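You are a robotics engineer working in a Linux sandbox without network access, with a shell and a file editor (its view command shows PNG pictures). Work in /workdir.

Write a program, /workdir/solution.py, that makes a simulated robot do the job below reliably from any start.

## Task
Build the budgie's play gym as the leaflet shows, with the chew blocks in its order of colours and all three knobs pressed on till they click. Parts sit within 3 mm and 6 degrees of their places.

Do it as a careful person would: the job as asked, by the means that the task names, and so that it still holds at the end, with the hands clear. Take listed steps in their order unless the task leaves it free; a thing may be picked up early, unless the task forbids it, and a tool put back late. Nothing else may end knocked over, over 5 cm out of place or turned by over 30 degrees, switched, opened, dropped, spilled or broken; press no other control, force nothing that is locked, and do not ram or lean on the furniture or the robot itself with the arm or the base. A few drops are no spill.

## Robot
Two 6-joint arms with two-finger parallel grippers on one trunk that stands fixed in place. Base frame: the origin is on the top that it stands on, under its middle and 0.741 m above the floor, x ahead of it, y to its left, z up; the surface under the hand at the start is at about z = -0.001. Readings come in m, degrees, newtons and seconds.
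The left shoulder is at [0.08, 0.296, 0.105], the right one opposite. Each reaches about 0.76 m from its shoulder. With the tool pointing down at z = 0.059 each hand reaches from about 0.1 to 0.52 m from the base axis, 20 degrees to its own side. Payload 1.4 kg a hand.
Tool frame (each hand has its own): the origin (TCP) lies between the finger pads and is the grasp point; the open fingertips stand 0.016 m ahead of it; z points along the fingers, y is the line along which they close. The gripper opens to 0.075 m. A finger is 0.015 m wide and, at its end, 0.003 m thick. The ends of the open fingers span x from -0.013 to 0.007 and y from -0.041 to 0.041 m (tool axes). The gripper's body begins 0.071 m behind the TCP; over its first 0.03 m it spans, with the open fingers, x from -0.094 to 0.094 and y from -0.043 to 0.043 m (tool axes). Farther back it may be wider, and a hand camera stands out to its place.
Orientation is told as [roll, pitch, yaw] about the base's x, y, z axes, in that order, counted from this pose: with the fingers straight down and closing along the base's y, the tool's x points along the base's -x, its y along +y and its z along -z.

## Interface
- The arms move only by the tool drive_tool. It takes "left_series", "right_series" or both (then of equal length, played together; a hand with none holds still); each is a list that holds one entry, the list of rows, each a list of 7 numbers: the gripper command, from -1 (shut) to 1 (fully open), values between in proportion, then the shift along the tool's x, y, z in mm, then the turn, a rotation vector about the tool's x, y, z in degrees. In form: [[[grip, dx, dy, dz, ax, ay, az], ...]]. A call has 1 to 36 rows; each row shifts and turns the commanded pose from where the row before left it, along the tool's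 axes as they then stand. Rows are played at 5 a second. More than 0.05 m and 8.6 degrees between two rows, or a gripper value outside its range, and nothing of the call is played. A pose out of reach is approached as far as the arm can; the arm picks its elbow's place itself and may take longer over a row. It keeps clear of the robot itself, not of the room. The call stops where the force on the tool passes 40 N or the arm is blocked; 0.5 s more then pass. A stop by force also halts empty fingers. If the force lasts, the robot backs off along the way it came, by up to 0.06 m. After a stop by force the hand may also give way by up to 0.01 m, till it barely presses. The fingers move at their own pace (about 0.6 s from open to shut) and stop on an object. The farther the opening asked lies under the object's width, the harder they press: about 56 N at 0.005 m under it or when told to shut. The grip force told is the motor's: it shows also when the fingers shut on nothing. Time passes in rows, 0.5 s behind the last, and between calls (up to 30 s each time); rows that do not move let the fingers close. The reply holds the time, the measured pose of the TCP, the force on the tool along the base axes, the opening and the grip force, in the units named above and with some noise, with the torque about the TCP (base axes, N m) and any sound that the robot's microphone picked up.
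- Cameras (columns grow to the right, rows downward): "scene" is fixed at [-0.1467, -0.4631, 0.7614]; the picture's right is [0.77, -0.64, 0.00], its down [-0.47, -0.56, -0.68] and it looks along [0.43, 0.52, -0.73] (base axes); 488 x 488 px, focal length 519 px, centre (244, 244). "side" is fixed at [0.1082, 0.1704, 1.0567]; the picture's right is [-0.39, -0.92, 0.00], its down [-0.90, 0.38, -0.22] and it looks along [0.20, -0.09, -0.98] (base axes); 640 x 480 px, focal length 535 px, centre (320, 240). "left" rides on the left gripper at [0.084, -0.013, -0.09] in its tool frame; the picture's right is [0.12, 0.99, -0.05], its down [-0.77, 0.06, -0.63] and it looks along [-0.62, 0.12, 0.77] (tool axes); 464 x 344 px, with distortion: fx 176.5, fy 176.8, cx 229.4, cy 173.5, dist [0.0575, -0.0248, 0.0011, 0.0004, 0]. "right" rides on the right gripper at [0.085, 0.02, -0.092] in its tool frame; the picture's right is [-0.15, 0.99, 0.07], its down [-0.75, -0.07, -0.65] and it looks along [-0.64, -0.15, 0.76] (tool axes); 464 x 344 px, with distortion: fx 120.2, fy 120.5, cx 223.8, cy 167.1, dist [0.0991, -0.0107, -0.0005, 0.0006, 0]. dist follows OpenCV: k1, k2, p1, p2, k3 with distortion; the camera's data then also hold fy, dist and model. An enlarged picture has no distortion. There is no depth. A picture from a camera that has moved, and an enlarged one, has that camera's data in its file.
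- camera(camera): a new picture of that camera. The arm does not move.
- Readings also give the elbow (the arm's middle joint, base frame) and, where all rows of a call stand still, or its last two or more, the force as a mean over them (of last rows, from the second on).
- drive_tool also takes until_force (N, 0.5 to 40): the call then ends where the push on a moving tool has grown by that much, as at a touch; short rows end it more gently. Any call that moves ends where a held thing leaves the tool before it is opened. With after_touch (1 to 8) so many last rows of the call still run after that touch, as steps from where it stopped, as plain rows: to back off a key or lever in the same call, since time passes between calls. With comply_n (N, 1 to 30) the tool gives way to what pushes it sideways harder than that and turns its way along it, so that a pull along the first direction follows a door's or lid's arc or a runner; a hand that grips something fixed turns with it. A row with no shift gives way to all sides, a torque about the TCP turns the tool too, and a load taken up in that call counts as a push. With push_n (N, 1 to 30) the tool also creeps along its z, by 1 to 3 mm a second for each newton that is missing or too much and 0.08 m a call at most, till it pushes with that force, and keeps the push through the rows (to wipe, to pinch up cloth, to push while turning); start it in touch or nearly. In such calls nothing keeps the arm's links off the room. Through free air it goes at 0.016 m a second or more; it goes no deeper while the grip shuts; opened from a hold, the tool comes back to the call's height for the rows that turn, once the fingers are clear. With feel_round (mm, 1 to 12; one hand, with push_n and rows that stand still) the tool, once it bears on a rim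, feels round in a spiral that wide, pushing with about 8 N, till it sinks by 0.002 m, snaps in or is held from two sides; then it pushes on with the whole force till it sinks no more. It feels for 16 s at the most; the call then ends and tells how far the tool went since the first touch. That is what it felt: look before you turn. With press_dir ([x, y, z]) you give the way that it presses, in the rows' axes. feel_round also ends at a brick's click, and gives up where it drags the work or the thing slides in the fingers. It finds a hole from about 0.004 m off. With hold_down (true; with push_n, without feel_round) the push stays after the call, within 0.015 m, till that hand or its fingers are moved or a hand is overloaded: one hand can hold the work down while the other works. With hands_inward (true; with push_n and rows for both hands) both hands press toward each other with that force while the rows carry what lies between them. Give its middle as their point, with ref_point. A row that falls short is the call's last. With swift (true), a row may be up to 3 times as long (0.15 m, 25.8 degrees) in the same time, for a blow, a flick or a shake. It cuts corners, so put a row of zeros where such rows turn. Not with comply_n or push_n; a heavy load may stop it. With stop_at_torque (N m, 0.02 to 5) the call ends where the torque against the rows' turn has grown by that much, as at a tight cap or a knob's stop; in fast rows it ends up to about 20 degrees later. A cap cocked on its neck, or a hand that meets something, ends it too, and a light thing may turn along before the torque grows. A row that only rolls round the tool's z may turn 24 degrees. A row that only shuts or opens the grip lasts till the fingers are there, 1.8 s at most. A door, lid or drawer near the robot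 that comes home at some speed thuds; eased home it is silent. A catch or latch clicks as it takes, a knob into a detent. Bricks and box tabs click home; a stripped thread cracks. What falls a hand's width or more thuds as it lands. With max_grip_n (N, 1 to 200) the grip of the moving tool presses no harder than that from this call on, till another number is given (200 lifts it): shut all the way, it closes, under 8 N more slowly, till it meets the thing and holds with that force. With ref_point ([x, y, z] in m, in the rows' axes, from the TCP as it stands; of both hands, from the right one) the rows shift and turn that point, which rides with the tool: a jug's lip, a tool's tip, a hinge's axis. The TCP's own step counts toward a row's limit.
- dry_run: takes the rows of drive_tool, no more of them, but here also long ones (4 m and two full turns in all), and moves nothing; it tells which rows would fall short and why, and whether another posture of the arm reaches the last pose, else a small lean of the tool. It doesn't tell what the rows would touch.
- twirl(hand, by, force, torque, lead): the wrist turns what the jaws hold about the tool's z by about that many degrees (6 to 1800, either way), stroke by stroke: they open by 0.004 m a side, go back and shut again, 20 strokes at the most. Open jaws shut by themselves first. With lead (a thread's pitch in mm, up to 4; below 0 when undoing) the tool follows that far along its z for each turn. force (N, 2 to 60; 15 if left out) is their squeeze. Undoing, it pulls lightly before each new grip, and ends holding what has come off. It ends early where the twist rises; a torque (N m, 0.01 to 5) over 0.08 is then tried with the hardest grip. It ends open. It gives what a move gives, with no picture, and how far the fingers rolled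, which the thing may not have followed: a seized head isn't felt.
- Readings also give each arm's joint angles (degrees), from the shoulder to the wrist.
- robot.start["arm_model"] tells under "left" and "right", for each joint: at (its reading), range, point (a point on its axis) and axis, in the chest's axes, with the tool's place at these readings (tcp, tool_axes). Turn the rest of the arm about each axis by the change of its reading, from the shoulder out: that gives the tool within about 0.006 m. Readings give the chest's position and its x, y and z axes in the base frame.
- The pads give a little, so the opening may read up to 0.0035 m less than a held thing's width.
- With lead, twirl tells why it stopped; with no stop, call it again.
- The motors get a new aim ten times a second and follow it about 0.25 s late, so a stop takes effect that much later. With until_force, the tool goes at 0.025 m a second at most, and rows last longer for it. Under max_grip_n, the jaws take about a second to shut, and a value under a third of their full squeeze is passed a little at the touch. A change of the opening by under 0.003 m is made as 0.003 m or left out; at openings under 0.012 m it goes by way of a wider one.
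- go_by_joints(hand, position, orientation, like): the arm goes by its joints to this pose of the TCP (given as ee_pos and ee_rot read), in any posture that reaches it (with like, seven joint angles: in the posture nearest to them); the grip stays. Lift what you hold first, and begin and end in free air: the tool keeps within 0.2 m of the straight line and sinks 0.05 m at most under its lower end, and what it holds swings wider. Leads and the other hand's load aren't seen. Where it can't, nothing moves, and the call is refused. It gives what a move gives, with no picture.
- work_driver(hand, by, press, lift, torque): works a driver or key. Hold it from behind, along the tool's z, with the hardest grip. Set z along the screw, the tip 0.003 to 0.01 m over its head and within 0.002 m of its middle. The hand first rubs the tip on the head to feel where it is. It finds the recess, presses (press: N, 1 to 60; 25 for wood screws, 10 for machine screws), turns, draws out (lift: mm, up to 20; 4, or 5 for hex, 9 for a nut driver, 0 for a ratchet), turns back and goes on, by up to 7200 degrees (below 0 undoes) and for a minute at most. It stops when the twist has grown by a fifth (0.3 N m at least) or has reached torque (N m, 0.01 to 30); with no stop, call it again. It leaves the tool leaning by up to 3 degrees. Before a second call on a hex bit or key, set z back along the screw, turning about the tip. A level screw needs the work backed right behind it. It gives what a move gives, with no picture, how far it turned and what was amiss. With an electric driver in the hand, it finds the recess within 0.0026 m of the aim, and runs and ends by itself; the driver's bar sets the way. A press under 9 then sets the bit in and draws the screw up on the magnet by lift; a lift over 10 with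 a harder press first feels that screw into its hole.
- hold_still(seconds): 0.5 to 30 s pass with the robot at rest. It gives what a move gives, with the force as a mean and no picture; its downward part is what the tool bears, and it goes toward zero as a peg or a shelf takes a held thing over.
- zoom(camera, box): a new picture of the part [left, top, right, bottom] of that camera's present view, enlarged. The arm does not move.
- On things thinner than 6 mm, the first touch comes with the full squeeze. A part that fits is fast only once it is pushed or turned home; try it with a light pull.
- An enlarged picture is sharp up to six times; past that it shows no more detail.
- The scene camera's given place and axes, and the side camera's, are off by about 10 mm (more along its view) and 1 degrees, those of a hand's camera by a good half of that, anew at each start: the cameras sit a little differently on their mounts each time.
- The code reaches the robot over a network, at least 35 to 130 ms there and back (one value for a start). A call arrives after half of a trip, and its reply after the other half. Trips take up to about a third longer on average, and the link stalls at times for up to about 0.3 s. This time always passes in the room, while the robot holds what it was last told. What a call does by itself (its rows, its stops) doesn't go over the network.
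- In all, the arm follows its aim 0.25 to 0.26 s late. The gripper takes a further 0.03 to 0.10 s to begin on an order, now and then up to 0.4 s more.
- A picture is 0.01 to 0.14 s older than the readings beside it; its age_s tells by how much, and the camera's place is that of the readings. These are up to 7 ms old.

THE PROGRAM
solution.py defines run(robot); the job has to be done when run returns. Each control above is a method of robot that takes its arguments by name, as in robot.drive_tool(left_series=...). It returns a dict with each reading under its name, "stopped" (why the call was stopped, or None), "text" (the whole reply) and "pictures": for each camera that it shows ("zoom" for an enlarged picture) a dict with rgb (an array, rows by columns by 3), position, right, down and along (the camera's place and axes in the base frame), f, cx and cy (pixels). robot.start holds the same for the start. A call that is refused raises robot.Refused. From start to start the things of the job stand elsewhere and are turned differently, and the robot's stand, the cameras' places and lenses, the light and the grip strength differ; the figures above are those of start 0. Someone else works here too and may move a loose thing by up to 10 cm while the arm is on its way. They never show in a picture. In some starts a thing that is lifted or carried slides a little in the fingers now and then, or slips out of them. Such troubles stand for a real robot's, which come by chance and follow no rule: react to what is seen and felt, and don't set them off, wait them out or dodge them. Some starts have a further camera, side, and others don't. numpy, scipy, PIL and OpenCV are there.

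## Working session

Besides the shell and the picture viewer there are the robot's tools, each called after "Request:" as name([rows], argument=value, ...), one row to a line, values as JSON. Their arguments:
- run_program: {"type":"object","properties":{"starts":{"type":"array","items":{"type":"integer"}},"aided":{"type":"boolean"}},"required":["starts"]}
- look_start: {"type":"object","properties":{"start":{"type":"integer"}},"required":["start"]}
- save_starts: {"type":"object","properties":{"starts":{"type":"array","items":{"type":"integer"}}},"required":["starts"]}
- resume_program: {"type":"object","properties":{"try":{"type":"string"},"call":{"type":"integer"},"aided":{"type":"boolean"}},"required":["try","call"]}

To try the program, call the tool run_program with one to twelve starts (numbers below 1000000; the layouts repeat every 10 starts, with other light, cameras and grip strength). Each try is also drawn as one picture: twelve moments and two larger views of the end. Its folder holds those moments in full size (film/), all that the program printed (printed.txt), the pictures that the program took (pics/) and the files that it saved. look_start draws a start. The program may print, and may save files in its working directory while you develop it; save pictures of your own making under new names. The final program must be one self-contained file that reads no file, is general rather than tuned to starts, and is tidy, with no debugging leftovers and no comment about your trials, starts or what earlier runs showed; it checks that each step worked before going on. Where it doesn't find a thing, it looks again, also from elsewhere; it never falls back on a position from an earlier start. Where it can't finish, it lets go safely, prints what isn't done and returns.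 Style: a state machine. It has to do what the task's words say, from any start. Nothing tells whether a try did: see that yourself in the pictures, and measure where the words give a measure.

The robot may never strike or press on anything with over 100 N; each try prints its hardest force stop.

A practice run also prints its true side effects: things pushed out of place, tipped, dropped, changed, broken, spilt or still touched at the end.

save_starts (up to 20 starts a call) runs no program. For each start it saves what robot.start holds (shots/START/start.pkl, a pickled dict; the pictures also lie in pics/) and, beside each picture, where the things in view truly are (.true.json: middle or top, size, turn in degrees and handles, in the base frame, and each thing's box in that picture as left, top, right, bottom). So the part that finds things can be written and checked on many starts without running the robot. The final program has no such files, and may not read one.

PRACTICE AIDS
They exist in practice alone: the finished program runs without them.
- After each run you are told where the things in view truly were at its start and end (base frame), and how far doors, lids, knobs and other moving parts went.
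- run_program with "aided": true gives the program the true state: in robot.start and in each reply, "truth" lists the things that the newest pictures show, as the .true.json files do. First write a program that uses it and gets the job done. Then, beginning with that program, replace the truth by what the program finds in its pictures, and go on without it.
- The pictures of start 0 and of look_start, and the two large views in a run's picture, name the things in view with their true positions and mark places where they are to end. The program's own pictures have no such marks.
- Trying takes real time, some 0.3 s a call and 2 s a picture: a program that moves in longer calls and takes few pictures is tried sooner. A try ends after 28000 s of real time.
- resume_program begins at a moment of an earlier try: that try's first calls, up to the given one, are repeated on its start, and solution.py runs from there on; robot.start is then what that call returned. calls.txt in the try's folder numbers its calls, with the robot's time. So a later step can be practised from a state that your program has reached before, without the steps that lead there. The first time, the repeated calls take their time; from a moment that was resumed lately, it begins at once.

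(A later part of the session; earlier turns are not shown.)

```bash
cd /workdir && cat src/g_space.py src/i_plan.py src/j_gauge.py src/z_job.py
```

```text
# ---------------------------------------------------------------- what stands where, and the ways between

UNSEEN = [Body("unseen", Shape([box_piece((x, 1000), (-1000, 1000), (-50, z))]), UPRIGHT)
          for x, z in ((-100, 70), (290, 115), (370, 215), (500, 290))]
FIXTURES = [Body("pole", POLE, UPRIGHT)] + [Body("foot", ARM_FOOT, pose(ARM_BASE[hand])) for hand in HANDS]
JOINT_REACH = np.array([0.35, 0.35, 0.3, 0.22, 0.18, 0.1])


def posture(hand, bearing, radius, height, lean):
    """Joint angles for a tool that leans outward; the bearing counts away from the other arm."""
    base = pose(ARM_BASE[hand] * [1, 1, 0], np.sign(ARM_BASE[hand][1]) * bearing * DEG * Z)
    return joints_for(hand, base @ pose((radius, 0, height), (180 - lean) * DEG * Y))


class World:
    def __init__(self, rig, arms):
        self.rig, self.arms = rig, arms
        self.things = [Thing(name, colour) for name, colour in THINGS]
        self.board, self.rack, self.leaflet, self.ball, *self.parts = self.things
        self.rescale()

    def rescale(self):
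        """Gives the things the kit's size as now known."""
        kinds, self.scale = kit(self.rig.scale), self.rig.scale
        for thing in self.things:
            thing.kind, thing.shape = kinds[thing.name], kinds[thing.name].shape

    def on(self, base, *place):
        """The pose at a place on the board or rack, given in the kit's nominal millimetres."""
        return base.T @ pose(np.multiply(place, self.scale * MM))

    def named(self, name):
        return [part for part in self.parts if part.name == name]

    def riders(self, base):
        return [part for part in self.parts if part.base is base]

    def standing(self, but=()):
        """The things that are found and not in a hand."""
        away = [*but, *(arm.held for arm in self.arms.values())]
        return [thing for thing in self.things if thing.T is not None and thing not in away]

    def other(self, arm):
        return next(other for other in self.arms.values() if other is not arm)

    def obstacles(self, but=()):
        return self.standing(but) + FIXTURES + (UNSEEN if self.rack.T is None or self.leaflet.T is None else [])

    def gaps(self, arm, q, width, obstacles, laden=False):
        """For each set of joint angles, the hand's distance from the nearest obstacle and its height over the table."""
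        centres, radii, apart = arm.balls(q, width, laden)
        from_pole = norm(centres[..., :2]) - np.interp(centres[..., 2], (0.12, 0.15), (0.072, 0.042))
        gaps = np.min([apart - 0.012, norm(centres - ARM_BASE[arm.hand] - 0.02 * Z) - 0.085, from_pole], 0) - radii
        for body in obstacles:
            local = apply(inverse(body.T), centres)
            near = np.maximum(local - body.shape.high, body.shape.low - local).max(-1) - radii < 0.04
            if near.any():
                gaps[near] = np.minimum(gaps[near], body.shape.distance(local[near]) - radii[near.nonzero()[1]] - body.margin)
        return np.minimum(gaps.min(1), 0.04), (centres[..., 2] - radii).min(1) - self.rig.table

    def route(self, arm, goal):
        """A fine path of joint angles to the goal that keeps clear of everything, the more so away from its ends."""
        ends, obstacles = np.array([arm.q, goal]), self.obstacles() + self.other(arm).bodies()
        end_gaps = np.array(self.gaps(arm, ends, arm.width, obstacles, True))
        exits = [joints_for(arm.hand, shifted(tool_pose(arm.hand, ends), up * Z) @ pose(-back * Z))
                 for up, back in itertools.product((0, 0.025, 0.06), repeat=2) if up + back]

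        def clear(q, care):
            away = norm((q[:, None] - ends) * JOINT_REACH)
            needed = np.minimum((end_gaps[:, None] - 1.5 * MM / care ** 0.5 + 0.25 * care ** 2 * away).min(2), care * np.array([[0.025], [0.08]]))
            return (np.array(self.gaps(arm, q, arm.width, obstacles, True)) >= needed).all(0)

        def leg(a, b):
            return np.linspace(a, b, 3 + int(norm((a - b) * JOINT_REACH) / 0.008))

        for care in (1.0, 0.65, 0.35, 0.12):
            seeds = np.repeat(np.linspace(*ends, 5), 60, 0)
            seeds += CHANCE.uniform(0.05, 1, (300, 1)) * (CHANCE.normal(size=(300, 6)) * [12, 14, 14, 14, 14, 14] - [0, 20, 5, 0, 0, 0]) * DEG
            seeds = np.vstack([seeds, *exits, *(posture(arm.hand, bearing, 0.2, 0.3, 40) for bearing in range(-60, 61, 20))])
            seeds = np.clip(seeds, JOINT_LOW + 3 * DEG, JOINT_HIGH - 3 * DEG)
            seeds = seeds[arm.room(seeds) > 1.5 * DEG]
            nodes = np.vstack([ends, seeds[clear(seeds, care)]])
            lengths, checked = norm((nodes[:, None] - nodes) * JOINT_REACH) + 0.04, set()
            for _ in range(120):
                before, stops = dijkstra(lengths, indices=1, return_predecessors=True)[1], [0]
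                while before[stops[-1]] >= 0:
                    stops.append(before[stops[-1]])
                for a, b in zip(stops, stops[1:]):
                    if (a, b) not in checked and not clear(leg(nodes[a], nodes[b]), care).all():
                        lengths[a, b] = lengths[b, a] = np.inf
                        lengths[[a, b]] += 0.03
                        break
                    checked.add((a, b))
                else:
                    if stops[-1] == 1:
                        return np.vstack([leg(nodes[a], nodes[b]) for a, b in zip(stops, stops[1:])])
                    break
        raise Setback("there is no clear way for the arm")

    def travel(self, arm, goal, speed=0.2):
        if norm((arm.q - goal) * JOINT_REACH) > 0.012:
            arm.follow(arm.paced(self.route(arm, goal), speed))

    def park(self, arm):
        self.travel(arm, posture(arm.hand, 30, 0.18, 0.3, 42))

    def go(self, arm, goal, speed=0.2):
        self.park(self.other(arm))
        self.travel(arm, goal, speed)


# ---------------------------------------------------------------- the leaflet's steps

KNOB_PUSH = 28


@dataclass
class Berth:
    """Where a part is taken from or put. Each way lists the part's poses from there out into free air."""
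    ways: np.ndarray
    costs: np.ndarray = 0.0
    push: float = 0.0


def lifts(poses, *rises):
    return np.stack([shifted(poses, rise * Z) for rise in rises], 1)


@dataclass(eq=False)
class Place:
    """A place in the finished gym, in nominal millimetres on the board. A part first meets its hosts when it is
    `depth` over it; each host comes with the point on it that the place lies over."""
    name: str
    at: tuple
    depth: float
    hosts: list = field(default_factory=list)
    colour: str = None
    part: Thing = None

    def takes(self, part):
        return part.name == self.name and self.colour in (None, part.colour)


def leaflet_places(colours):
    """All places, in the order of the leaflet's steps."""
    sides = [Place("ladder side", (*slot, 18), 12) for slot in SLOTS]
    rungs = [Place("rung", (SLOTS[0][0] + x, np.mean(SLOTS, 0)[1], 11.5 + top), 11, [(side, (x, 0, top)) for side in sides]) for x, top in NOTCHES]
    chew_post, cup = Place("chew post", (*CHEW_HOLE, 6), 24), Place("cup", (*CUP_HOLE, 18), 12)
    blocks = [Place("block", (*CHEW_HOLE, 49 + 18 * i), 82.5 - 18 * i, [(chew_post, (0, 0, 116))], colour) for i, colour in enumerate(colours)]
    purple_knob = Place("purple knob", (*CHEW_HOLE, 112), 10.5, blocks[0].hosts)
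    posts = [Place("swing post", (*hole, 6), 24) for hole in POST_HOLES]
    beam = Place("beam", (*np.mean(POST_HOLES, 0), 182), 22, [(post, (0, 0, 190)) for post in posts])
    red_knobs = [Place("red knob", (*post.at[:2], 188), 10, [(post, (0, 0, 190))]) for post in posts]
    swing = Place("swing", (*beam.at[:2], 180 - HOOK_HEIGHT), 0, [(beam, (0, 0, 0))])
    return [*sides, *rungs, chew_post, cup, *blocks, purple_knob, *posts, beam, *red_knobs, swing]


def goal_of(world, place):
    """The pose that a part has in its place, following the hosts as they stand."""
    T = world.on(world.board, *place.at) @ (spin(X, np.pi / 2) if place.name == "rung" else UPRIGHT)
    if place.hosts:
        points = np.array([world.on(host.part, *point)[:3, 3] for host, point in place.hosts])
        feet = np.array([world.on(world.board, *host.at)[:3, 3] for host, _ in place.hosts])
        T[:3, :3] = spin(Z, np.cross(unit(feet[-1] - feet[0]), unit(points[-1] - points[0]))[2])[:3, :3] @ T[:3, :3]
        T[:2, 3] = points[:, :2].mean(0)
    return T


def hooking_berth(goal, scale):
    """The ways to hang the swing: held out to one side, its hooks go round the beam, then it is let down."""
    to_hooks = pose((HOOK_HEIGHT + 2) * scale * MM * Z)
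    round_the_beam = ((0, 2), (0, 19), (21, 19), (21, 2), (12, -22))
    angles = [(side * first, side * last) for side in (1, -1) for first in (50, 58, 66, 76) for last in (10, 20, 30, 40, 50)]
    ways = [[goal @ to_hooks @ spin(X, -angle * DEG) @ pose(np.r_[0, shift] * scale * MM) @ inverse(to_hooks)
             for angle, shift in ((last, (0, 0)), ((first + last) / 2, (0, 2)), *((first, shift) for shift in round_the_beam))]
            for first, last in angles]
    return Berth(np.array(ways), np.array([(last / 18) ** 2 for _, last in angles]))


# ---------------------------------------------------------------- planning grips

STANDOFF = 0.03
PICK_SLACK, RELEASE_SLACK = 0.014, 0.008


@dataclass
class Plan:
    cost: float
    arm: Arm = None
    part: Thing = None
    grip: Grip = None
    hold: np.ndarray = None
    stopover: np.ndarray = None
    rise: float = 0.03


class Planner:
    def __init__(self, world):
        self.world = world

    def berth_at(self, part, T):
        return Berth(lifts(T @ part.kind.symmetries, 0, 0.03))

    def berth_in(self, place, part):
        goal, depth = goal_of(self.world, place), place.depth * self.world.scale * MM
        if place.name == "swing":
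            return hooking_berth(goal, self.world.scale)
        ways = lifts(goal @ part.kind.symmetries, 0, depth, depth + 0.02)
        return Berth(ways, push=KNOB_PUSH * ("knob" in place.name))

    def rate(self, arm, part, berth, holds, widths, slack):
        """What it costs to move the part along each of the berth's ways (columns) with each hold (rows)."""
        tools = (berth.ways.swapaxes(0, 1)[:, :, None] @ inverse(holds)).reshape(berth.ways.shape[1], -1, 4, 4)
        placed, widths = np.repeat(berth.ways[:, 0], len(holds), 0), np.tile(widths, len(berth.ways))
        q = joints_for(arm.hand, np.array([tools[0] @ pose(-STANDOFF * Z), *tools]))
        costs, live = np.full(len(widths), np.inf), np.flatnonzero((joint_room(q).min(0) > -3 * DEG) & (tools[0, :, 2, 2] < 0.1))
        if len(live):
            q, widths = q[:, live], widths[live]
            pressing = q[1] + leaning_on(arm.hand, q[1], tools[0, live, :3, 3], -berth.push * Z)
            room = arm.room(np.array([*q, pressing])).min(0) / DEG
            openings = widths + slack * (np.arange(len(q)) < 2)[:, None]
            gaps, heights = self.world.gaps(arm, q.reshape(-1, 6), openings.ravel(), self.world.obstacles([part]))
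            centres, radii, _ = arm.balls(q[1], widths + 2 * PICK_SLACK)
            gap = np.min([*gaps.reshape(len(q), -1), *heights.reshape(len(q), -1) + 5 * MM,
                          (part.shape.distance(apply(inverse(placed[live]), centres)) - radii).min(1)], 0)
            costs[live] = np.where((room > 1) & (gap > 0.5 * MM), 3 * np.exp(-np.abs(room) / 6) + 6 * np.exp(-np.abs(gap) / (3 * MM))
                                   + 0.8 * q[1, :, 4] ** 2 + 0.15 * q[1, :, 5] ** 2 + np.exp((30 - q[1, :, 2] / DEG) / 20), np.inf)
        return costs.reshape(len(berth.ways), -1).T + berth.costs

    def table(self, part, berth, slack):
        """For each arm, the cost of each grip on each of the berth's ways."""
        holds, widths = inverse(np.array([grip.T for grip in part.kind.grips])), np.array([grip.width for grip in part.kind.grips])
        return np.array([self.rate(arm, part, berth, holds, widths, slack) for arm in self.world.arms.values()])

    def plan(self, part, berth, shun):
        """The cheapest way to get a part to its berth: at once, or by way of a free place on the table.
        Chance adds up to `shun` to each grip's cost, so that a grip that failed isn't tried over and over."""
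        start = self.berth_at(part, part.T)
        own = np.array([grip.cost for grip in part.kind.grips])
        picks = self.table(part, start, PICK_SLACK) + own[:, None]
        picks += CHANCE.uniform(0, shun, picks.shape[:2])[..., None] + CHANCE.uniform(0, shun, picks.shape)
        puts = self.table(part, berth, RELEASE_SLACK).min(2)

        def best(onward, stopover=None):
            total = picks + onward[..., None]
            a, g, k = np.unravel_index(total.argmin(), total.shape)
            grip = part.kind.grips[g]
            return Plan(total[a, g, k], self.world.arms[HANDS[a]], part, grip, inverse(start.ways[k, 0] @ grip.T) @ part.T, stopover)

        plans = [best(puts)]
        if plans[0].cost > 6 + (puts + own).min() and np.isfinite(picks).any():
            for T in self.free_places(part):
                there = self.table(part, self.berth_at(part, T), PICK_SLACK).min(2)
                plans.append(best(there + 3 + min((there + own + puts).min(), 40 - 10 * T[2, :3] @ berth.ways[0, 0, 2, :3]), T))
                if len(plans) > 12 and min(plan.cost for plan in plans) < 6 + len(plans) / 3:
                    break
        return min(plans, key=lambda plan: plan.cost)

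    def free_places(self, part, count=60):
        """Poses in which the part could lie on the table, well clear of everything."""
        spots = np.c_[CHANCE.uniform(0.12, 0.52, 3000), CHANCE.normal(0, 0.16, 3000), np.full(3000, self.world.rig.table)]
        poses = nudges(np.c_[spots, np.outer(CHANCE.uniform(-np.pi, np.pi, 3000), Z)])
        rests = [T for T in part.kind.rests if T[2, 2] > -0.5]
        poses = poses @ np.array(rests)[np.maximum(CHANCE.integers(-1, len(rests), 3000), 0)]
        points = apply(poses, part.shape.skin[::1 + len(part.shape.skin) // 30])
        gaps = np.min([body.shape.distance(apply(inverse(body.T), points)).min(1) for body in self.world.obstacles([part])], 0)
        return poses[gaps > 0.025][:count]


# ---------------------------------------------------------------- measuring at close range

def levelled(T, z):
    return pose((*T[:2, 3], z), np.arctan2(T[1, 0], T[0, 0]) * Z)


def level_frame(body, point):
    """Level axes at a point, told in a body's frame."""
    return inverse(body.T) @ pose(point)


def grip_link(arm):
    """How a held part may sit: it can slide and swivel between the pads, and a bar can also roll."""
    room = leeway((1.2, 0.3, 1.2), (0.35, 1.5, 0.35), inverse(arm.hold))
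    roll = np.r_[0, 0, 0, X] * 3 * DEG * (arm.held.name in ("beam", "swing"))
    slid = twist(inverse(arm.T) @ arm.held.T @ inverse(arm.first_hold)) * [1, 0, 1, 0, 1, 0]
    return Link(arm.held, np.linalg.cholesky(room @ room.T + np.outer(roll, roll)), mean=arm.T @ pose(slid[:3], slid[3:]) @ arm.first_hold)


class Gauge:
    """Measures with a hand's camera. The tool's pose counts as exact, so things end where they lie as seen from it."""

    def __init__(self, eyes):
        self.eyes, self.world = eyes, eyes.world
        self.stances = {}

    def loose(self, arm, part, off):
        """Measures a part that lies by itself, about `off` millimetres from where it is thought to be."""
        view, others = self.eyes.snap(arm.hand, part.box, (10 + 2 * off) * MM), self.world.standing()
        level = level_frame(part, part.middle)
        turn = 1 if abs(part.T[2, 2]) < 0.9 or len(part.kind.symmetries) < 24 else 0.01
        search([(view, part)], part, [part.T], leeway((off, off, off / 3), (0, 0, off * turn), level), others)
        return Fit([(view, part)], [Link(part, leeway(2, (0.4, 0.4, 2 * turn), level))], others).share(part) > FOUND

    def hold(self, arm):
        """Measures how the part sits in the fingers, even if it has slid."""
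        part, others = arm.held, self.world.standing()
        view, best = self.eyes.snap(arm.hand, part.box, 0.02), (0.5, None)
        for slide, swivel in ((0, 0), (2, 3), (6, 10), (12, 30)):
            if slide:
                search([(view, part)], part, [arm.T @ arm.hold], leeway((slide, 0, slide), (0, swivel, 0), inverse(arm.hold)), others)
            share = Fit([(view, part)], [grip_link(arm)], others).share(part)
            best = max(best, (share - slide / 200, part.T), key=lambda entry: entry[0])
            if best[0] > 0.8:
                break
        if best[1] is not None:
            arm.hold = inverse(arm.T) @ best[1]
        part.T = arm.T @ arm.hold
        return best[1] is not None

    def second_views(self, points, others):
        """Close pictures of points over the board by those fixed cameras that can see them, each with its camera's link."""
        board, eyes = self.world.board, self.eyes
        for camera in eyes.fixed:
            frame, T = eyes.frames[camera], eyes.fixed_pose(camera)
            arms = [body for arm in self.world.arms.values() for body in arm.bodies()]
            if camera in self.world.rig.sightings and hidden_by(arms + FIXTURES, T[:3, 3], points).mean() < 0.6:
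                view = eyes.snap(camera, points, 0.04)
                frame.T = board.T @ self.stances.get(camera, inverse(self.world.rig.board) @ T)
                yield view, Link(frame, leeway(2, 0.3, level_frame(frame, points.mean(0))), board)

    def group(self, arm, base, points, off=0):
        """Measures the board or the rack, all that it carries and the part in the hand, most closely near the points."""
        world, held = self.world, [arm.held] if arm.held else []
        views = [self.eyes.snap(arm.hand, base.box, 0.02), self.eyes.snap(arm.hand, points, 0.015)]
        riders, level, others = world.riders(base), level_frame(base, points.mean(0)), world.standing() + held
        if arm.held:
            arm.held.T = arm.T @ arm.hold
        if off:
            search([(views[0], body) for body in (base, *riders)], base, [base.T], leeway((off, off, 2), (0.4, 0.4, off / 3), level), others, 300)
        links = [Link(base, leeway((3, 3, 2), (0.5, 0.5, 1), level), mean=levelled(base.T, world.rig.table))]
        links += [part.seat for part in riders] + [grip_link(arm) for _ in held]
        for view, link in self.second_views(points, others) if base is world.board else ():
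            views.append(view)
            links.append(link)
        fit = Fit(list(itertools.product(views, (base, *riders, *held))), links, others, (0.6, 0.3, 0.1, 0))
        if arm.held:
            arm.hold = inverse(arm.T) @ arm.held.T
        return fit


class Job:
    def __init__(self, robot):
        self.rig = Rig()
        self.arms = {hand: Arm(robot, hand, self.rig) for hand in HANDS}
        self.world = World(self.rig, self.arms)
        self.eyes = Eyes(robot, self.world)

    def wake(self):
        """Draws the hands back and finds how their cameras sit."""
        for arm in self.arms.values():
            bearing = arm.q[0] / DEG * np.sign(ARM_BASE[arm.hand][1])
            drawn_back = posture(arm.hand, bearing, 0.2, max(arm.T[2, 3], 0.17), 8)
            arm.follow(arm.paced(np.linspace(arm.q, drawn_back, 30), 0.15))
        for arm in self.arms.values():
            for bearing in (20, -20, 55):
                self.world.travel(arm, posture(arm.hand, bearing, 0.17, 0.13, -12))
                if self.eyes.calibrate_mount(arm):
                    break
            self.world.park(arm)

    def calibrate(self):
        world, eyes = self.world, self.eyes
        for count in (6, 6):
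            eyes.find([world.board])
            for arm in self.arms.values():
                for camera in eyes.fixed:
                    eyes.sight_board(camera)
                eyes.calibrate_arm(arm, count)
                world.park(arm)
            world.rescale()
            eyes.find([world.rack, world.leaflet], near=0.5 * X)
        self.order = eyes.read_order()
        for arm in self.arms.values():
            world.park(arm)
        eyes.find(world.parts)
```

```bash
cd /workdir && cat src/h_eyes.py src/d_rig.py
```

```text
# ---------------------------------------------------------------- finding things

CUBE = corners((-1, 1), (-1, 1), (-1, 1))
FOUND = 0.62  # the share of its outline that a thing must show
STEEP = 0.48  # the sine of the flattest line of sight along which a part is looked for
FOUND_BY_NAME = {"board": 0.76, "rack": 0.4, "leaflet": 0.7}
# Where each of the two steps with blocks shows its lower and its upper block on the page: in its list and in its picture.
PRINTED_BLOCKS = ((((191, 260), (185.5, 225.5)), ((163.5, 260), (185.5, 238))),
                  (((-132.5, 172), (-138, 140.5)), ((-160, 172), (-138, 152.5))))


def within_reach(points):
    return (points[..., 0] > -0.06) & (np.hypot(points[..., 0] - 0.06, np.abs(points[..., 1]) - 0.3) < 0.7)


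class Eyes:
    def __init__(self, robot, world):
        self.robot, self.world, self.rig, self.arms = robot, world, world.rig, world.arms
        self.lenses = robot.start["pictures"]
        self.fixed = [camera for camera in FIXED_CAMERAS if camera in self.lenses]
        self.frames = {camera: Frame(None) for camera in self.lenses}

    def fixed_pose(self, camera):
        return self.rig.true_pose(camera, camera_pose(self.lenses[camera]))

    def raw_pixels(self, camera, seen):
        """Where points, given in a camera's frame, lie in its plain picture, from 0 to 1."""
        lens = self.lenses[camera]
        flat = seen[..., :2] / np.maximum(seen[..., 2:], norm(seen[..., :2])[..., None] / 2.2)
        k1, k2 = lens.get("dist", (0, 0))[:2]
        square = (flat ** 2).sum(-1, keepdims=True)
        return (flat * np.maximum(1 + k1 * square + k2 * square ** 2, 0.85) * lens["f"] + [lens["cx"], lens["cy"]]) / lens["rgb"].shape[1::-1]

    def snap(self, camera, points=None, pad=0.0):
        """A new picture, enlarged to the points with so much room around them."""
        frame, arm, size = self.frames[camera], self.arms.get(camera), self.lenses[camera]["rgb"].shape[1::-1]
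        frame.T, mount = (arm.T, arm.mount) if arm else (self.fixed_pose(camera), UPRIGHT)
        middle, half = np.full(2, 0.5), 0.5
        if points is not None:
            around = (np.reshape(points, (-1, 1, 3)) + pad * unit(CUBE)).reshape(-1, 3)
            pixels = np.clip(self.raw_pixels(camera, apply(inverse(frame.T @ mount), around)), 0, 1)
            half = max(np.ptp(pixels, axis=0).max() / 2, 1 / 12)
            middle = np.clip((pixels.min(0) + pixels.max(0)) / 2, half, 1 - half)
        box = np.rint(np.r_[(middle - half) * size, (middle + half) * size]).astype(int)
        picture = self.robot.zoom(camera=camera, box=box.tolist())["pictures"]["zoom"]
        if arm:
            arm.reading = joints_for(camera, camera_pose(picture) @ inverse(arm.told_mount))
            frame.T = arm.T
        blockers = [body for other in self.arms.values() for body in (other.gripper(other.T) if other is arm else other.bodies())]
        return View(picture, frame, mount, blockers + FIXTURES)

    def sighting_poses(self, arm, points, normal=Z, count=1500):
        """Free postures of an arm, and how well its camera would see each point of a surface from each."""
        low, high = np.array([[-100, -45, 55, 30, -35, -80], [100, 45, 150, 84, 35, 80]]) * DEG
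        q = CHANCE.uniform(low, high, (8 * count, 6))
        T = tool_pose(arm.hand, q)
        q = q[(T[:, 2, 2] < -0.7) & (T[:, 2, 3] > 0.09) & (T[:, 2, 3] < 0.32) & (T[:, 0, 3] > 0.03) & (np.abs(T[:, 1, 3]) < 0.5)][:count]
        cameras = tool_pose(arm.hand, q) @ arm.mount
        seen = apply(inverse(cameras), points)
        shown = (np.abs(self.raw_pixels(arm.hand, seen) - 0.5) < 0.44).all(-1) & (seen[..., 1] < 0.02 * seen[..., 2])
        sight = shown * np.minimum(0.36 / norm(seen), 1) ** 2 * np.clip(unit(cameras[:, None, :3, 3] - points) @ normal / 0.65, 0, 1) ** 2
        useful = np.argsort(-sight.sum(1))[:count // 2]
        gaps, heights = self.world.gaps(arm, q[useful], arm.width, self.world.obstacles())
        free = useful[(gaps > 0.035) & (heights > 0.08)]
        return q[free], sight[free]

    def face(self, points, weights=None, arms=None, normal=Z):
        """Takes a hand's camera to where it sees most of the points, and returns that camera."""
        weights, offers = np.ones(len(points)) if weights is None else weights, []
        for arm in arms or self.arms.values():
            postures, sight = self.sighting_poses(arm, points, normal)
            ease = 1 / (1 + 0.3 * norm((postures - arm.q) * JOINT_REACH))
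            for i in np.argsort(-sight @ weights * ease)[:60:5]:
                eye = (tool_pose(arm.hand, postures[i]) @ arm.mount)[:3, 3]
                hidden = hidden_by(self.world.standing() + FIXTURES, eye, points + 0.01 * unit(eye - points))
                offers.append((sight[i] * ~hidden @ weights * ease[i], arm, postures[i]))
        _, arm, q = max(offers, key=lambda offer: offer[0])
        self.world.go(arm, q)
        return arm.hand

    def spots(self, view, thing, on_board):
        """Places where the picture shows a patch of the thing's colour and size that nothing known accounts for."""
        mask, eye, board = view.mask(thing.colour or "wood").copy(), view.T[:3, 3], self.world.board
        rows, columns = mask.nonzero()
        height = apply(thing.kind.rests[0], thing.kind.anchor)[2]
        ground = view.on_level(np.c_[columns, rows], self.rig.table + min(height, 0.02))
        known = self.world.standing([thing] if thing.colour in ("wood", "rack", None) else [thing, board])
        taken = ~within_reach(ground) | (ground[:, 0] < (0.3 if thing is self.world.leaflet else -1))
        taken[~taken] = hidden_by(known + view.blockers, eye, ground[~taken], extra=5 * MM)
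        mask[rows[taken], columns[taken]] = 0
        _, _, stats, middles = cv2.connectedComponentsWithStats(cv2.morphologyEx(mask, cv2.MORPH_CLOSE, np.ones((3, 3), np.uint8)))
        areas, places = stats[1:, cv2.CC_STAT_AREA], view.on_level(middles[1:], self.rig.table + height)
        sizes = np.log(areas * (apply(inverse(view.T), places)[:, 2] / view.f) ** 2 * (unit(places - eye) @ view.T[:3, 2]) / thing.kind.patch)
        likely = (sizes > -1.9) & (sizes < 1.3) & (areas > 8) & (unit(eye - places)[:, 2] > STEEP * (thing in self.world.parts))
        for i in [i for i in np.argsort(np.abs(sizes)) if likely[i]][:6]:
            raised = view.on_level(middles[1 + i], self.rig.table + board.shape.high[2] + height) - height * Z
            if on_board and board.shape.distance(apply(inverse(board.T), raised)) < 4 * MM:
                yield raised
            yield places[i] - height * Z

    def identify(self, camera, thing, spot, rests):
        """Fits the thing in every turn near a spot. It stays in the best, if that is good enough."""
        view = self.snap(camera, spot, norm(thing.kind.mark.points - thing.kind.anchor).max() + 0.03)
        ray, unsure = unit(spot - view.T[:3, 3]), 1 if self.rig.sightings else 8
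        yaws = [-0.5, -0.25, 0, 0.25, 0.5] if thing is self.world.leaflet else np.arange(12) * 30 * DEG
        others, best = self.world.standing(), (-1, None)
        mark = Body("mark", thing.kind.mark, UPRIGHT, thing.colour or "wood")
        for rest in rests:
            level = inverse(rest) @ pose(apply(rest, thing.kind.anchor))
            sway = (unsure ** 0.5 / 2,) * 2
            wide, close = leeway(np.r_[1, 1, 0] * (2 + 130 * mark.shape.radius), (*sway, 11), level), leeway(3, (*sway, 3), level)
            turned = [pose(spot, yaw * Z) @ rest for yaw in yaws]
            for starts in (turned[:6], turned[-6:], None):
                if starts is None:
                    middle = apply(best[1], thing.shape.middle)
                    starts = [pose(middle, np.pi * Z) @ shifted(best[1], -middle)]
                search([(view, mark)], mark, starts, wide / (1 if len(starts) > 1 else 3), others, depth=3 * unsure * MM * ray)
                close[:3, 2] = 4 * unsure * MM * ray @ mark.T[:3, :3]
                share = Fit([(view, mark)], [Link(mark, close)], others).share(mark) * min(outline(view, mark, others).shown / 0.65, 1)
                best = max(best, (share, mark.T), key=lambda entry: entry[0])
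                if best[0] > 0.85:
                    break
        thing.T = best[1] if best[0] > FOUND_BY_NAME.get(thing.name, FOUND) else None
        if thing.T is not None and any(other.name == thing.name and other.colour == thing.colour
                                       and norm(other.middle - thing.middle) < 0.016 for other in others):
            thing.T = None
        if thing.T is not None and thing is self.world.rack:
            self.take_in_rack(self.snap(camera, [thing.middle, thing.middle + 0.1 * Z], 0.14))
        elif thing.T is not None and thing is self.world.leaflet:
            self.take_in_leaflet(self.snap(camera, thing.box))
        return thing.T is not None

    def take_in_leaflet(self, view):
        """Makes sure that the whole sheet stands where one of its pictures was found."""
        leaflet, others = self.world.leaflet, self.world.standing()
        room = leeway(2, (0.3, 0.3, 3), pose(leaflet.kind.anchor))
        search([(view, leaflet)], leaflet, [leaflet.T], room, others)
        share = Fit([(view, leaflet)], [Link(leaflet, 2 * room)], others, (0.2, 0.1, 0)).share(leaflet)
        if share < 0.5 or unit(view.T[:3, 3] - leaflet.middle) @ (leaflet.T @ PAGE)[:3, 2] < 0.35:
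            leaflet.T = None

    def read_step(self, places):
        """How well each pair of colours, lower by upper, matches the four blocks printed in one step of the leaflet."""
        leaflet, (u, v) = self.world.leaflet, np.rint(np.mean(places, (0, 1))) - 45
        page = apply(leaflet.T, apply(PAGE, corners(u + np.arange(91), v + np.arange(91), [0])) * self.world.scale * MM).reshape(91, 91, 3)
        view = self.snap(self.face(page[15::30, 15::30].reshape(-1, 3), normal=(leaflet.T @ PAGE)[:3, 2]), page[::90, ::90])
        masks = np.array([cv2.blur(sample(view.mask(colour), view.project(page)).astype(float), (9, 9)) for colour in BLOCK_COLOURS])
        lower, upper = (np.prod([masks[:, i - 20:i + 21, j - 20:j + 21] + 0.05 for i, j in np.rint(np.subtract(pair, (u, v))).astype(int)], 0)
                        for pair in places)
        return (lower[:, None] * upper).max((2, 3)) ** 0.25

    def read_order(self):
        """The blocks' colours from the bottom up."""
        orders, scores = np.array(list(itertools.permutations(range(4)))), 0
        for _ in range(5):
            first, second = (self.read_step(places) for places in PRINTED_BLOCKS)
            scores += first[orders[:, 0], orders[:, 1]] + second[orders[:, 2], orders[:, 3]]
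            log('READ',np.sort(first.ravel())[-2:],np.sort(second.ravel())[-2:],np.sort(scores)[-2:])
            if np.diff(np.sort(scores))[-1] > 0.18:
                return [BLOCK_COLOURS[i] for i in orders[scores.argmax()]]
        raise Setback("the leaflet's order of colours could not be read")

    def scan(self, camera, wanted, thorough=False):
        """Looks for the wanted things in one camera's present view, and returns that view."""
        view, absent = self.snap(camera), set()
        for thing in wanted:
            if thing.T is None and (thing.name, thing.colour) not in absent:
                spots = self.spots(view, thing, thorough and thing in self.world.parts)
                if not any(self.identify(camera, thing, spot, thing.kind.rests[:None if thorough else 1]) for spot in spots):
                    absent.add((thing.name, thing.colour))
        return view

    def find(self, wanted, near=None, thorough=False, looks=12):
        """Looks with the fixed cameras, then with the hands' from ever new places, till all wanted things are found."""
        grid = corners(np.arange(0, 0.75, 0.05), np.arange(-0.8, 0.7, 0.05), [self.rig.table + 0.02])
        grid = grid[within_reach(grid)]
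        hope = np.exp(-norm(grid - (0.3 * X if near is None else near)) / (0.5 if near is None else 0.1))
        fixed = [camera for camera in self.fixed if camera in self.rig.sightings or not self.rig.sightings]
        for look in range(-len(fixed), looks):
            if all(thing.T is not None for thing in wanted):
                break
            view = self.scan(fixed[look] if look < 0 else self.face(grid, hope), [*wanted, self.world.ball], thorough or look > 5)
            seen = view.inside(view.project(grid), 15) & ~hidden_by(view.blockers + self.world.standing(), view.T[:3, 3], grid, extra=0.015)
            hope[seen] *= np.interp(unit(view.T[:3, 3] - grid[seen])[:, 2], (STEEP - 0.05, STEEP + 0.15), (0.9, 0.1))
        missing = [thing.name for thing in wanted if thing.T is None]
        if missing:
            raise Setback("not found: " + ", ".join(missing))

    def take_in_rack(self, view):
        """Finds which way round the rack stands and which post is in which of its holes."""
        world, rack = self.world, self.world.rack
        sides, tall, (short,) = world.named("ladder side"), world.named("swing post"), world.named("chew post")
        group, first, best = [rack, *sides, *tall, short], rack.T, (FOUND, [None] * 6)
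        for quarter, hole in itertools.product(turns(Z, 4), range(3)):
            rack.T = first @ quarter
            for part, place in zip(sides + tall[:hole] + [short] + tall[hole:], RACK_SLOTS + RACK_HOLES):
                part.T = world.on(rack, *place)
            links = [Link(rack, leeway(4, (0.5, 0.5, 2)))] + [Link(part, leeway((0.8, 0.8, 0.3), 0.4), rack) for part in group[1:]]
            fit = Fit([(view, body) for body in group], links, world.standing(), (1.5, 0.5, 0))
            shares = [fit.share(body) for body in group]
            best = max(best, (0.7 * np.mean(shares) + 0.3 * min(shares), [body.T for body in group]), key=lambda entry: entry[0])
        for body, T in zip(group, best[1]):
            body.T = T
        for part in group[1:] if rack.T is not None else ():
            part.base, part.seat = rack, Link(part, leeway((1.5, 1.5, 0.5), 1), rack)

    def calibrate_mount(self, arm):
        """Finds where the camera sits on the hand from how it sees the fingers."""
        camera, pairs = Frame(arm.told_mount), []
        for opening in (0.016, 0.04, WIDE_OPEN):
            arm.grip(opening)
            reach = arm.width / 2 + 0.025
            view = self.snap(arm.hand, apply(arm.T, corners((-0.03, 0.015), (-reach, reach), (-0.035, 0.03))))
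            view.frame, view.mount, view.blockers = camera, UPRIGHT, arm.gripper(UPRIGHT)
            pairs += [(view, finger) for finger in view.blockers[:2]]
        search(pairs, camera, [camera.T], leeway(6, 0))
        fit = Fit(pairs, [Link(camera, leeway(30, 0.5), mean=arm.told_mount)], stages=(0.06, 0.03, 0.015, 0.005, 0))
        good = np.mean([fit.share(finger) for _, finger in pairs]) > FOUND
        arm.mount = camera.T if good else arm.mount
        return good

    def sight_board(self, camera):
        """Measures the board from where a camera now is, for the calibration."""
        board, arm = self.world.board, self.arms.get(camera)
        expected, view = board.T, self.snap(camera, board.box, 0.02 if camera in self.rig.sightings else 0.06)
        swings = [UPRIGHT, *(pose(turn=T[:3, 0] * 5 * DEG) for T in turns(Z, 6) if arm and camera not in self.rig.sightings)]
        starts = view.T @ np.array(swings) @ inverse(view.mount)
        search([(view, board)], view.frame, starts, leeway((8, 8, 14), (1.7, 1.7, 3) if arm else 1.2, view.mount), self.world.standing(), 1000)
        if arm:
            view.blockers += arm.gripper(view.frame.T)
        fit = Fit([(view, board)], [Link(board, leeway(30, 10))], self.world.standing(), (0.2, 0.1, 0.05, 0.02, 0))
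        good = fit.share(board) > FOUND_BY_NAME["board"] and fit.doubt(board, board.shape.middle) < 2 * MM
        if good:
            told = arm.reading if arm else camera_pose(self.lenses[camera])
            self.rig.add(camera, told, view.frame.T, board.T, fit.covariance, self.world.scale, view.mount[:3, 3])
        board.T = expected
        for thing in self.world.standing() if good else ():
            thing.T = self.rig.board @ inverse(expected) @ thing.T

    def calibrate_arm(self, arm, count):
        """Sights the board from postures that differ as much as they can."""
        board = self.world.board
        postures, sight = self.sighting_poses(arm, (board.box[1::2] + board.middle) / 2, count=3000)
        postures = postures[np.argsort(-sight.sum(1))[:max(len(postures) // 3, 20)]]
        visited = [told for told, *_ in self.rig.sightings.get(arm.hand, [])] + [arm.q]
        chosen = []
        for _ in range(count):
            chosen.append(postures[norm(postures[:, None] - np.array(visited + chosen)).min(1).argmax()])
        while chosen:
            self.world.go(arm, chosen.pop(norm((np.array(chosen) - arm.q) * JOINT_REACH).argmin()))
            self.sight_board(arm.hand)


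# ---------------------------------------------------------------- calibration

FIXED_CAMERAS = ("scene", "side")
ARM_ERRORS = np.r_[spread(3, 0.4), spread(1.5, 0.3), np.full(6, 2 * DEG), np.array([0.1, 0.1, 0.1, 1, 1.5, 1]) * DEG,
                   np.array([0.1, 0.1, 0.1, 0.3, 0.5, 0.3]) * DEG]


class Rig:
    """The errors of the arms' readings and of the cameras' places, the table's height and the kit's size,
    as far as sightings of the board tell them."""

    SPREADS = {"left": ARM_ERRORS, "right": ARM_ERRORS, "scene": spread([10, 10, 20], 1), "side": spread([10, 10, 20], 1),
               "stand": [DEG, DEG], "scale": [0.05], "board": [1, 1, 0.008, 10]}

    def __init__(self):
        self.known = {name: np.zeros(len(values)) for name, values in self.SPREADS.items()}
        self.sightings = {}

    @property
    def scale(self):
        return 1 + self.known["scale"][0]

    @property
    def table(self):
        return self.known["board"][2] - 0.003

    @property
    def board(self):
        x, y, _, yaw = self.known["board"]
        return pose((x, y, self.table), yaw * Z)

    def true_pose(self, camera, told):
        """Where a tool is, given its joints' readings, or a fixed camera, given its stated pose."""
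        errors = self.known[camera].reshape(-1, 6)
        if camera in FIXED_CAMERAS:
            return told @ pose(*errors.reshape(2, 3))
        foot, tool, zero, bend, play = errors
        load = weight_torques(camera, told)
        joints = told + zero + bend * load + play * np.tanh(load / 0.03)
        stand = pose(foot[:3], foot[3:] + np.r_[self.known["stand"], 0])
        return stand @ tool_pose(camera, joints) @ pose(tool[:3], tool[3:])

    def readings(self, hand, q, rounds=3):
        """What the joints read when they truly stand at q."""
        told = q
        for _ in range(rounds):
            told = told + wrap(q - joints_for(hand, self.true_pose(hand, told)))
        return told

    def add(self, camera, told, frame, board, covariance, scale, eye):
        """Notes that a board of that scale lay at `board` as seen from the tool or fixed camera at `frame`,
        whose lens sits at `eye`, and fits all errors anew."""
        if not self.sightings:
            self.known["board"] = np.r_[board[:2, 3], 0, np.arctan2(board[1, 0], board[0, 0])]
        seen = inverse(frame) @ board
        weight = inverse(np.linalg.cholesky(covariance + leeway(0.5, 0.12) ** 2))
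        self.sightings.setdefault(camera, []).append((told, seen, weight, scale, eye))
        self.solve()

    def solve(self):
        spreads = np.concatenate(list(self.SPREADS.values()))
        cuts = np.cumsum([len(values) for values in self.SPREADS.values()])[:-1]
        stacks = {camera: [np.array(column) for column in zip(*rows)] for camera, rows in self.sightings.items()}

        def misses(x):
            self.known = dict(zip(self.SPREADS, np.split(x * spreads, cuts)))
            parts = [x]
            for camera, (told, seen, weight, scale, eye) in stacks.items():
                seen = seen.copy()
                seen[:, :3, 3] = eye + (seen[:, :3, 3] - eye) * (self.scale / scale)[:, None]
                miss = twist(seen @ inverse(self.board) @ self.true_pose(camera, told))
                miss = np.einsum("nij,nj->ni", weight, miss)
                parts.append((miss / (1 + (miss ** 2).sum(1, keepdims=True) / 25) ** 0.3).ravel())
            return np.concatenate(parts)

        start = np.concatenate(list(self.known.values())) / spreads
        misses(least_squares(misses, start, x_scale="jac", max_nfev=4).x)
```

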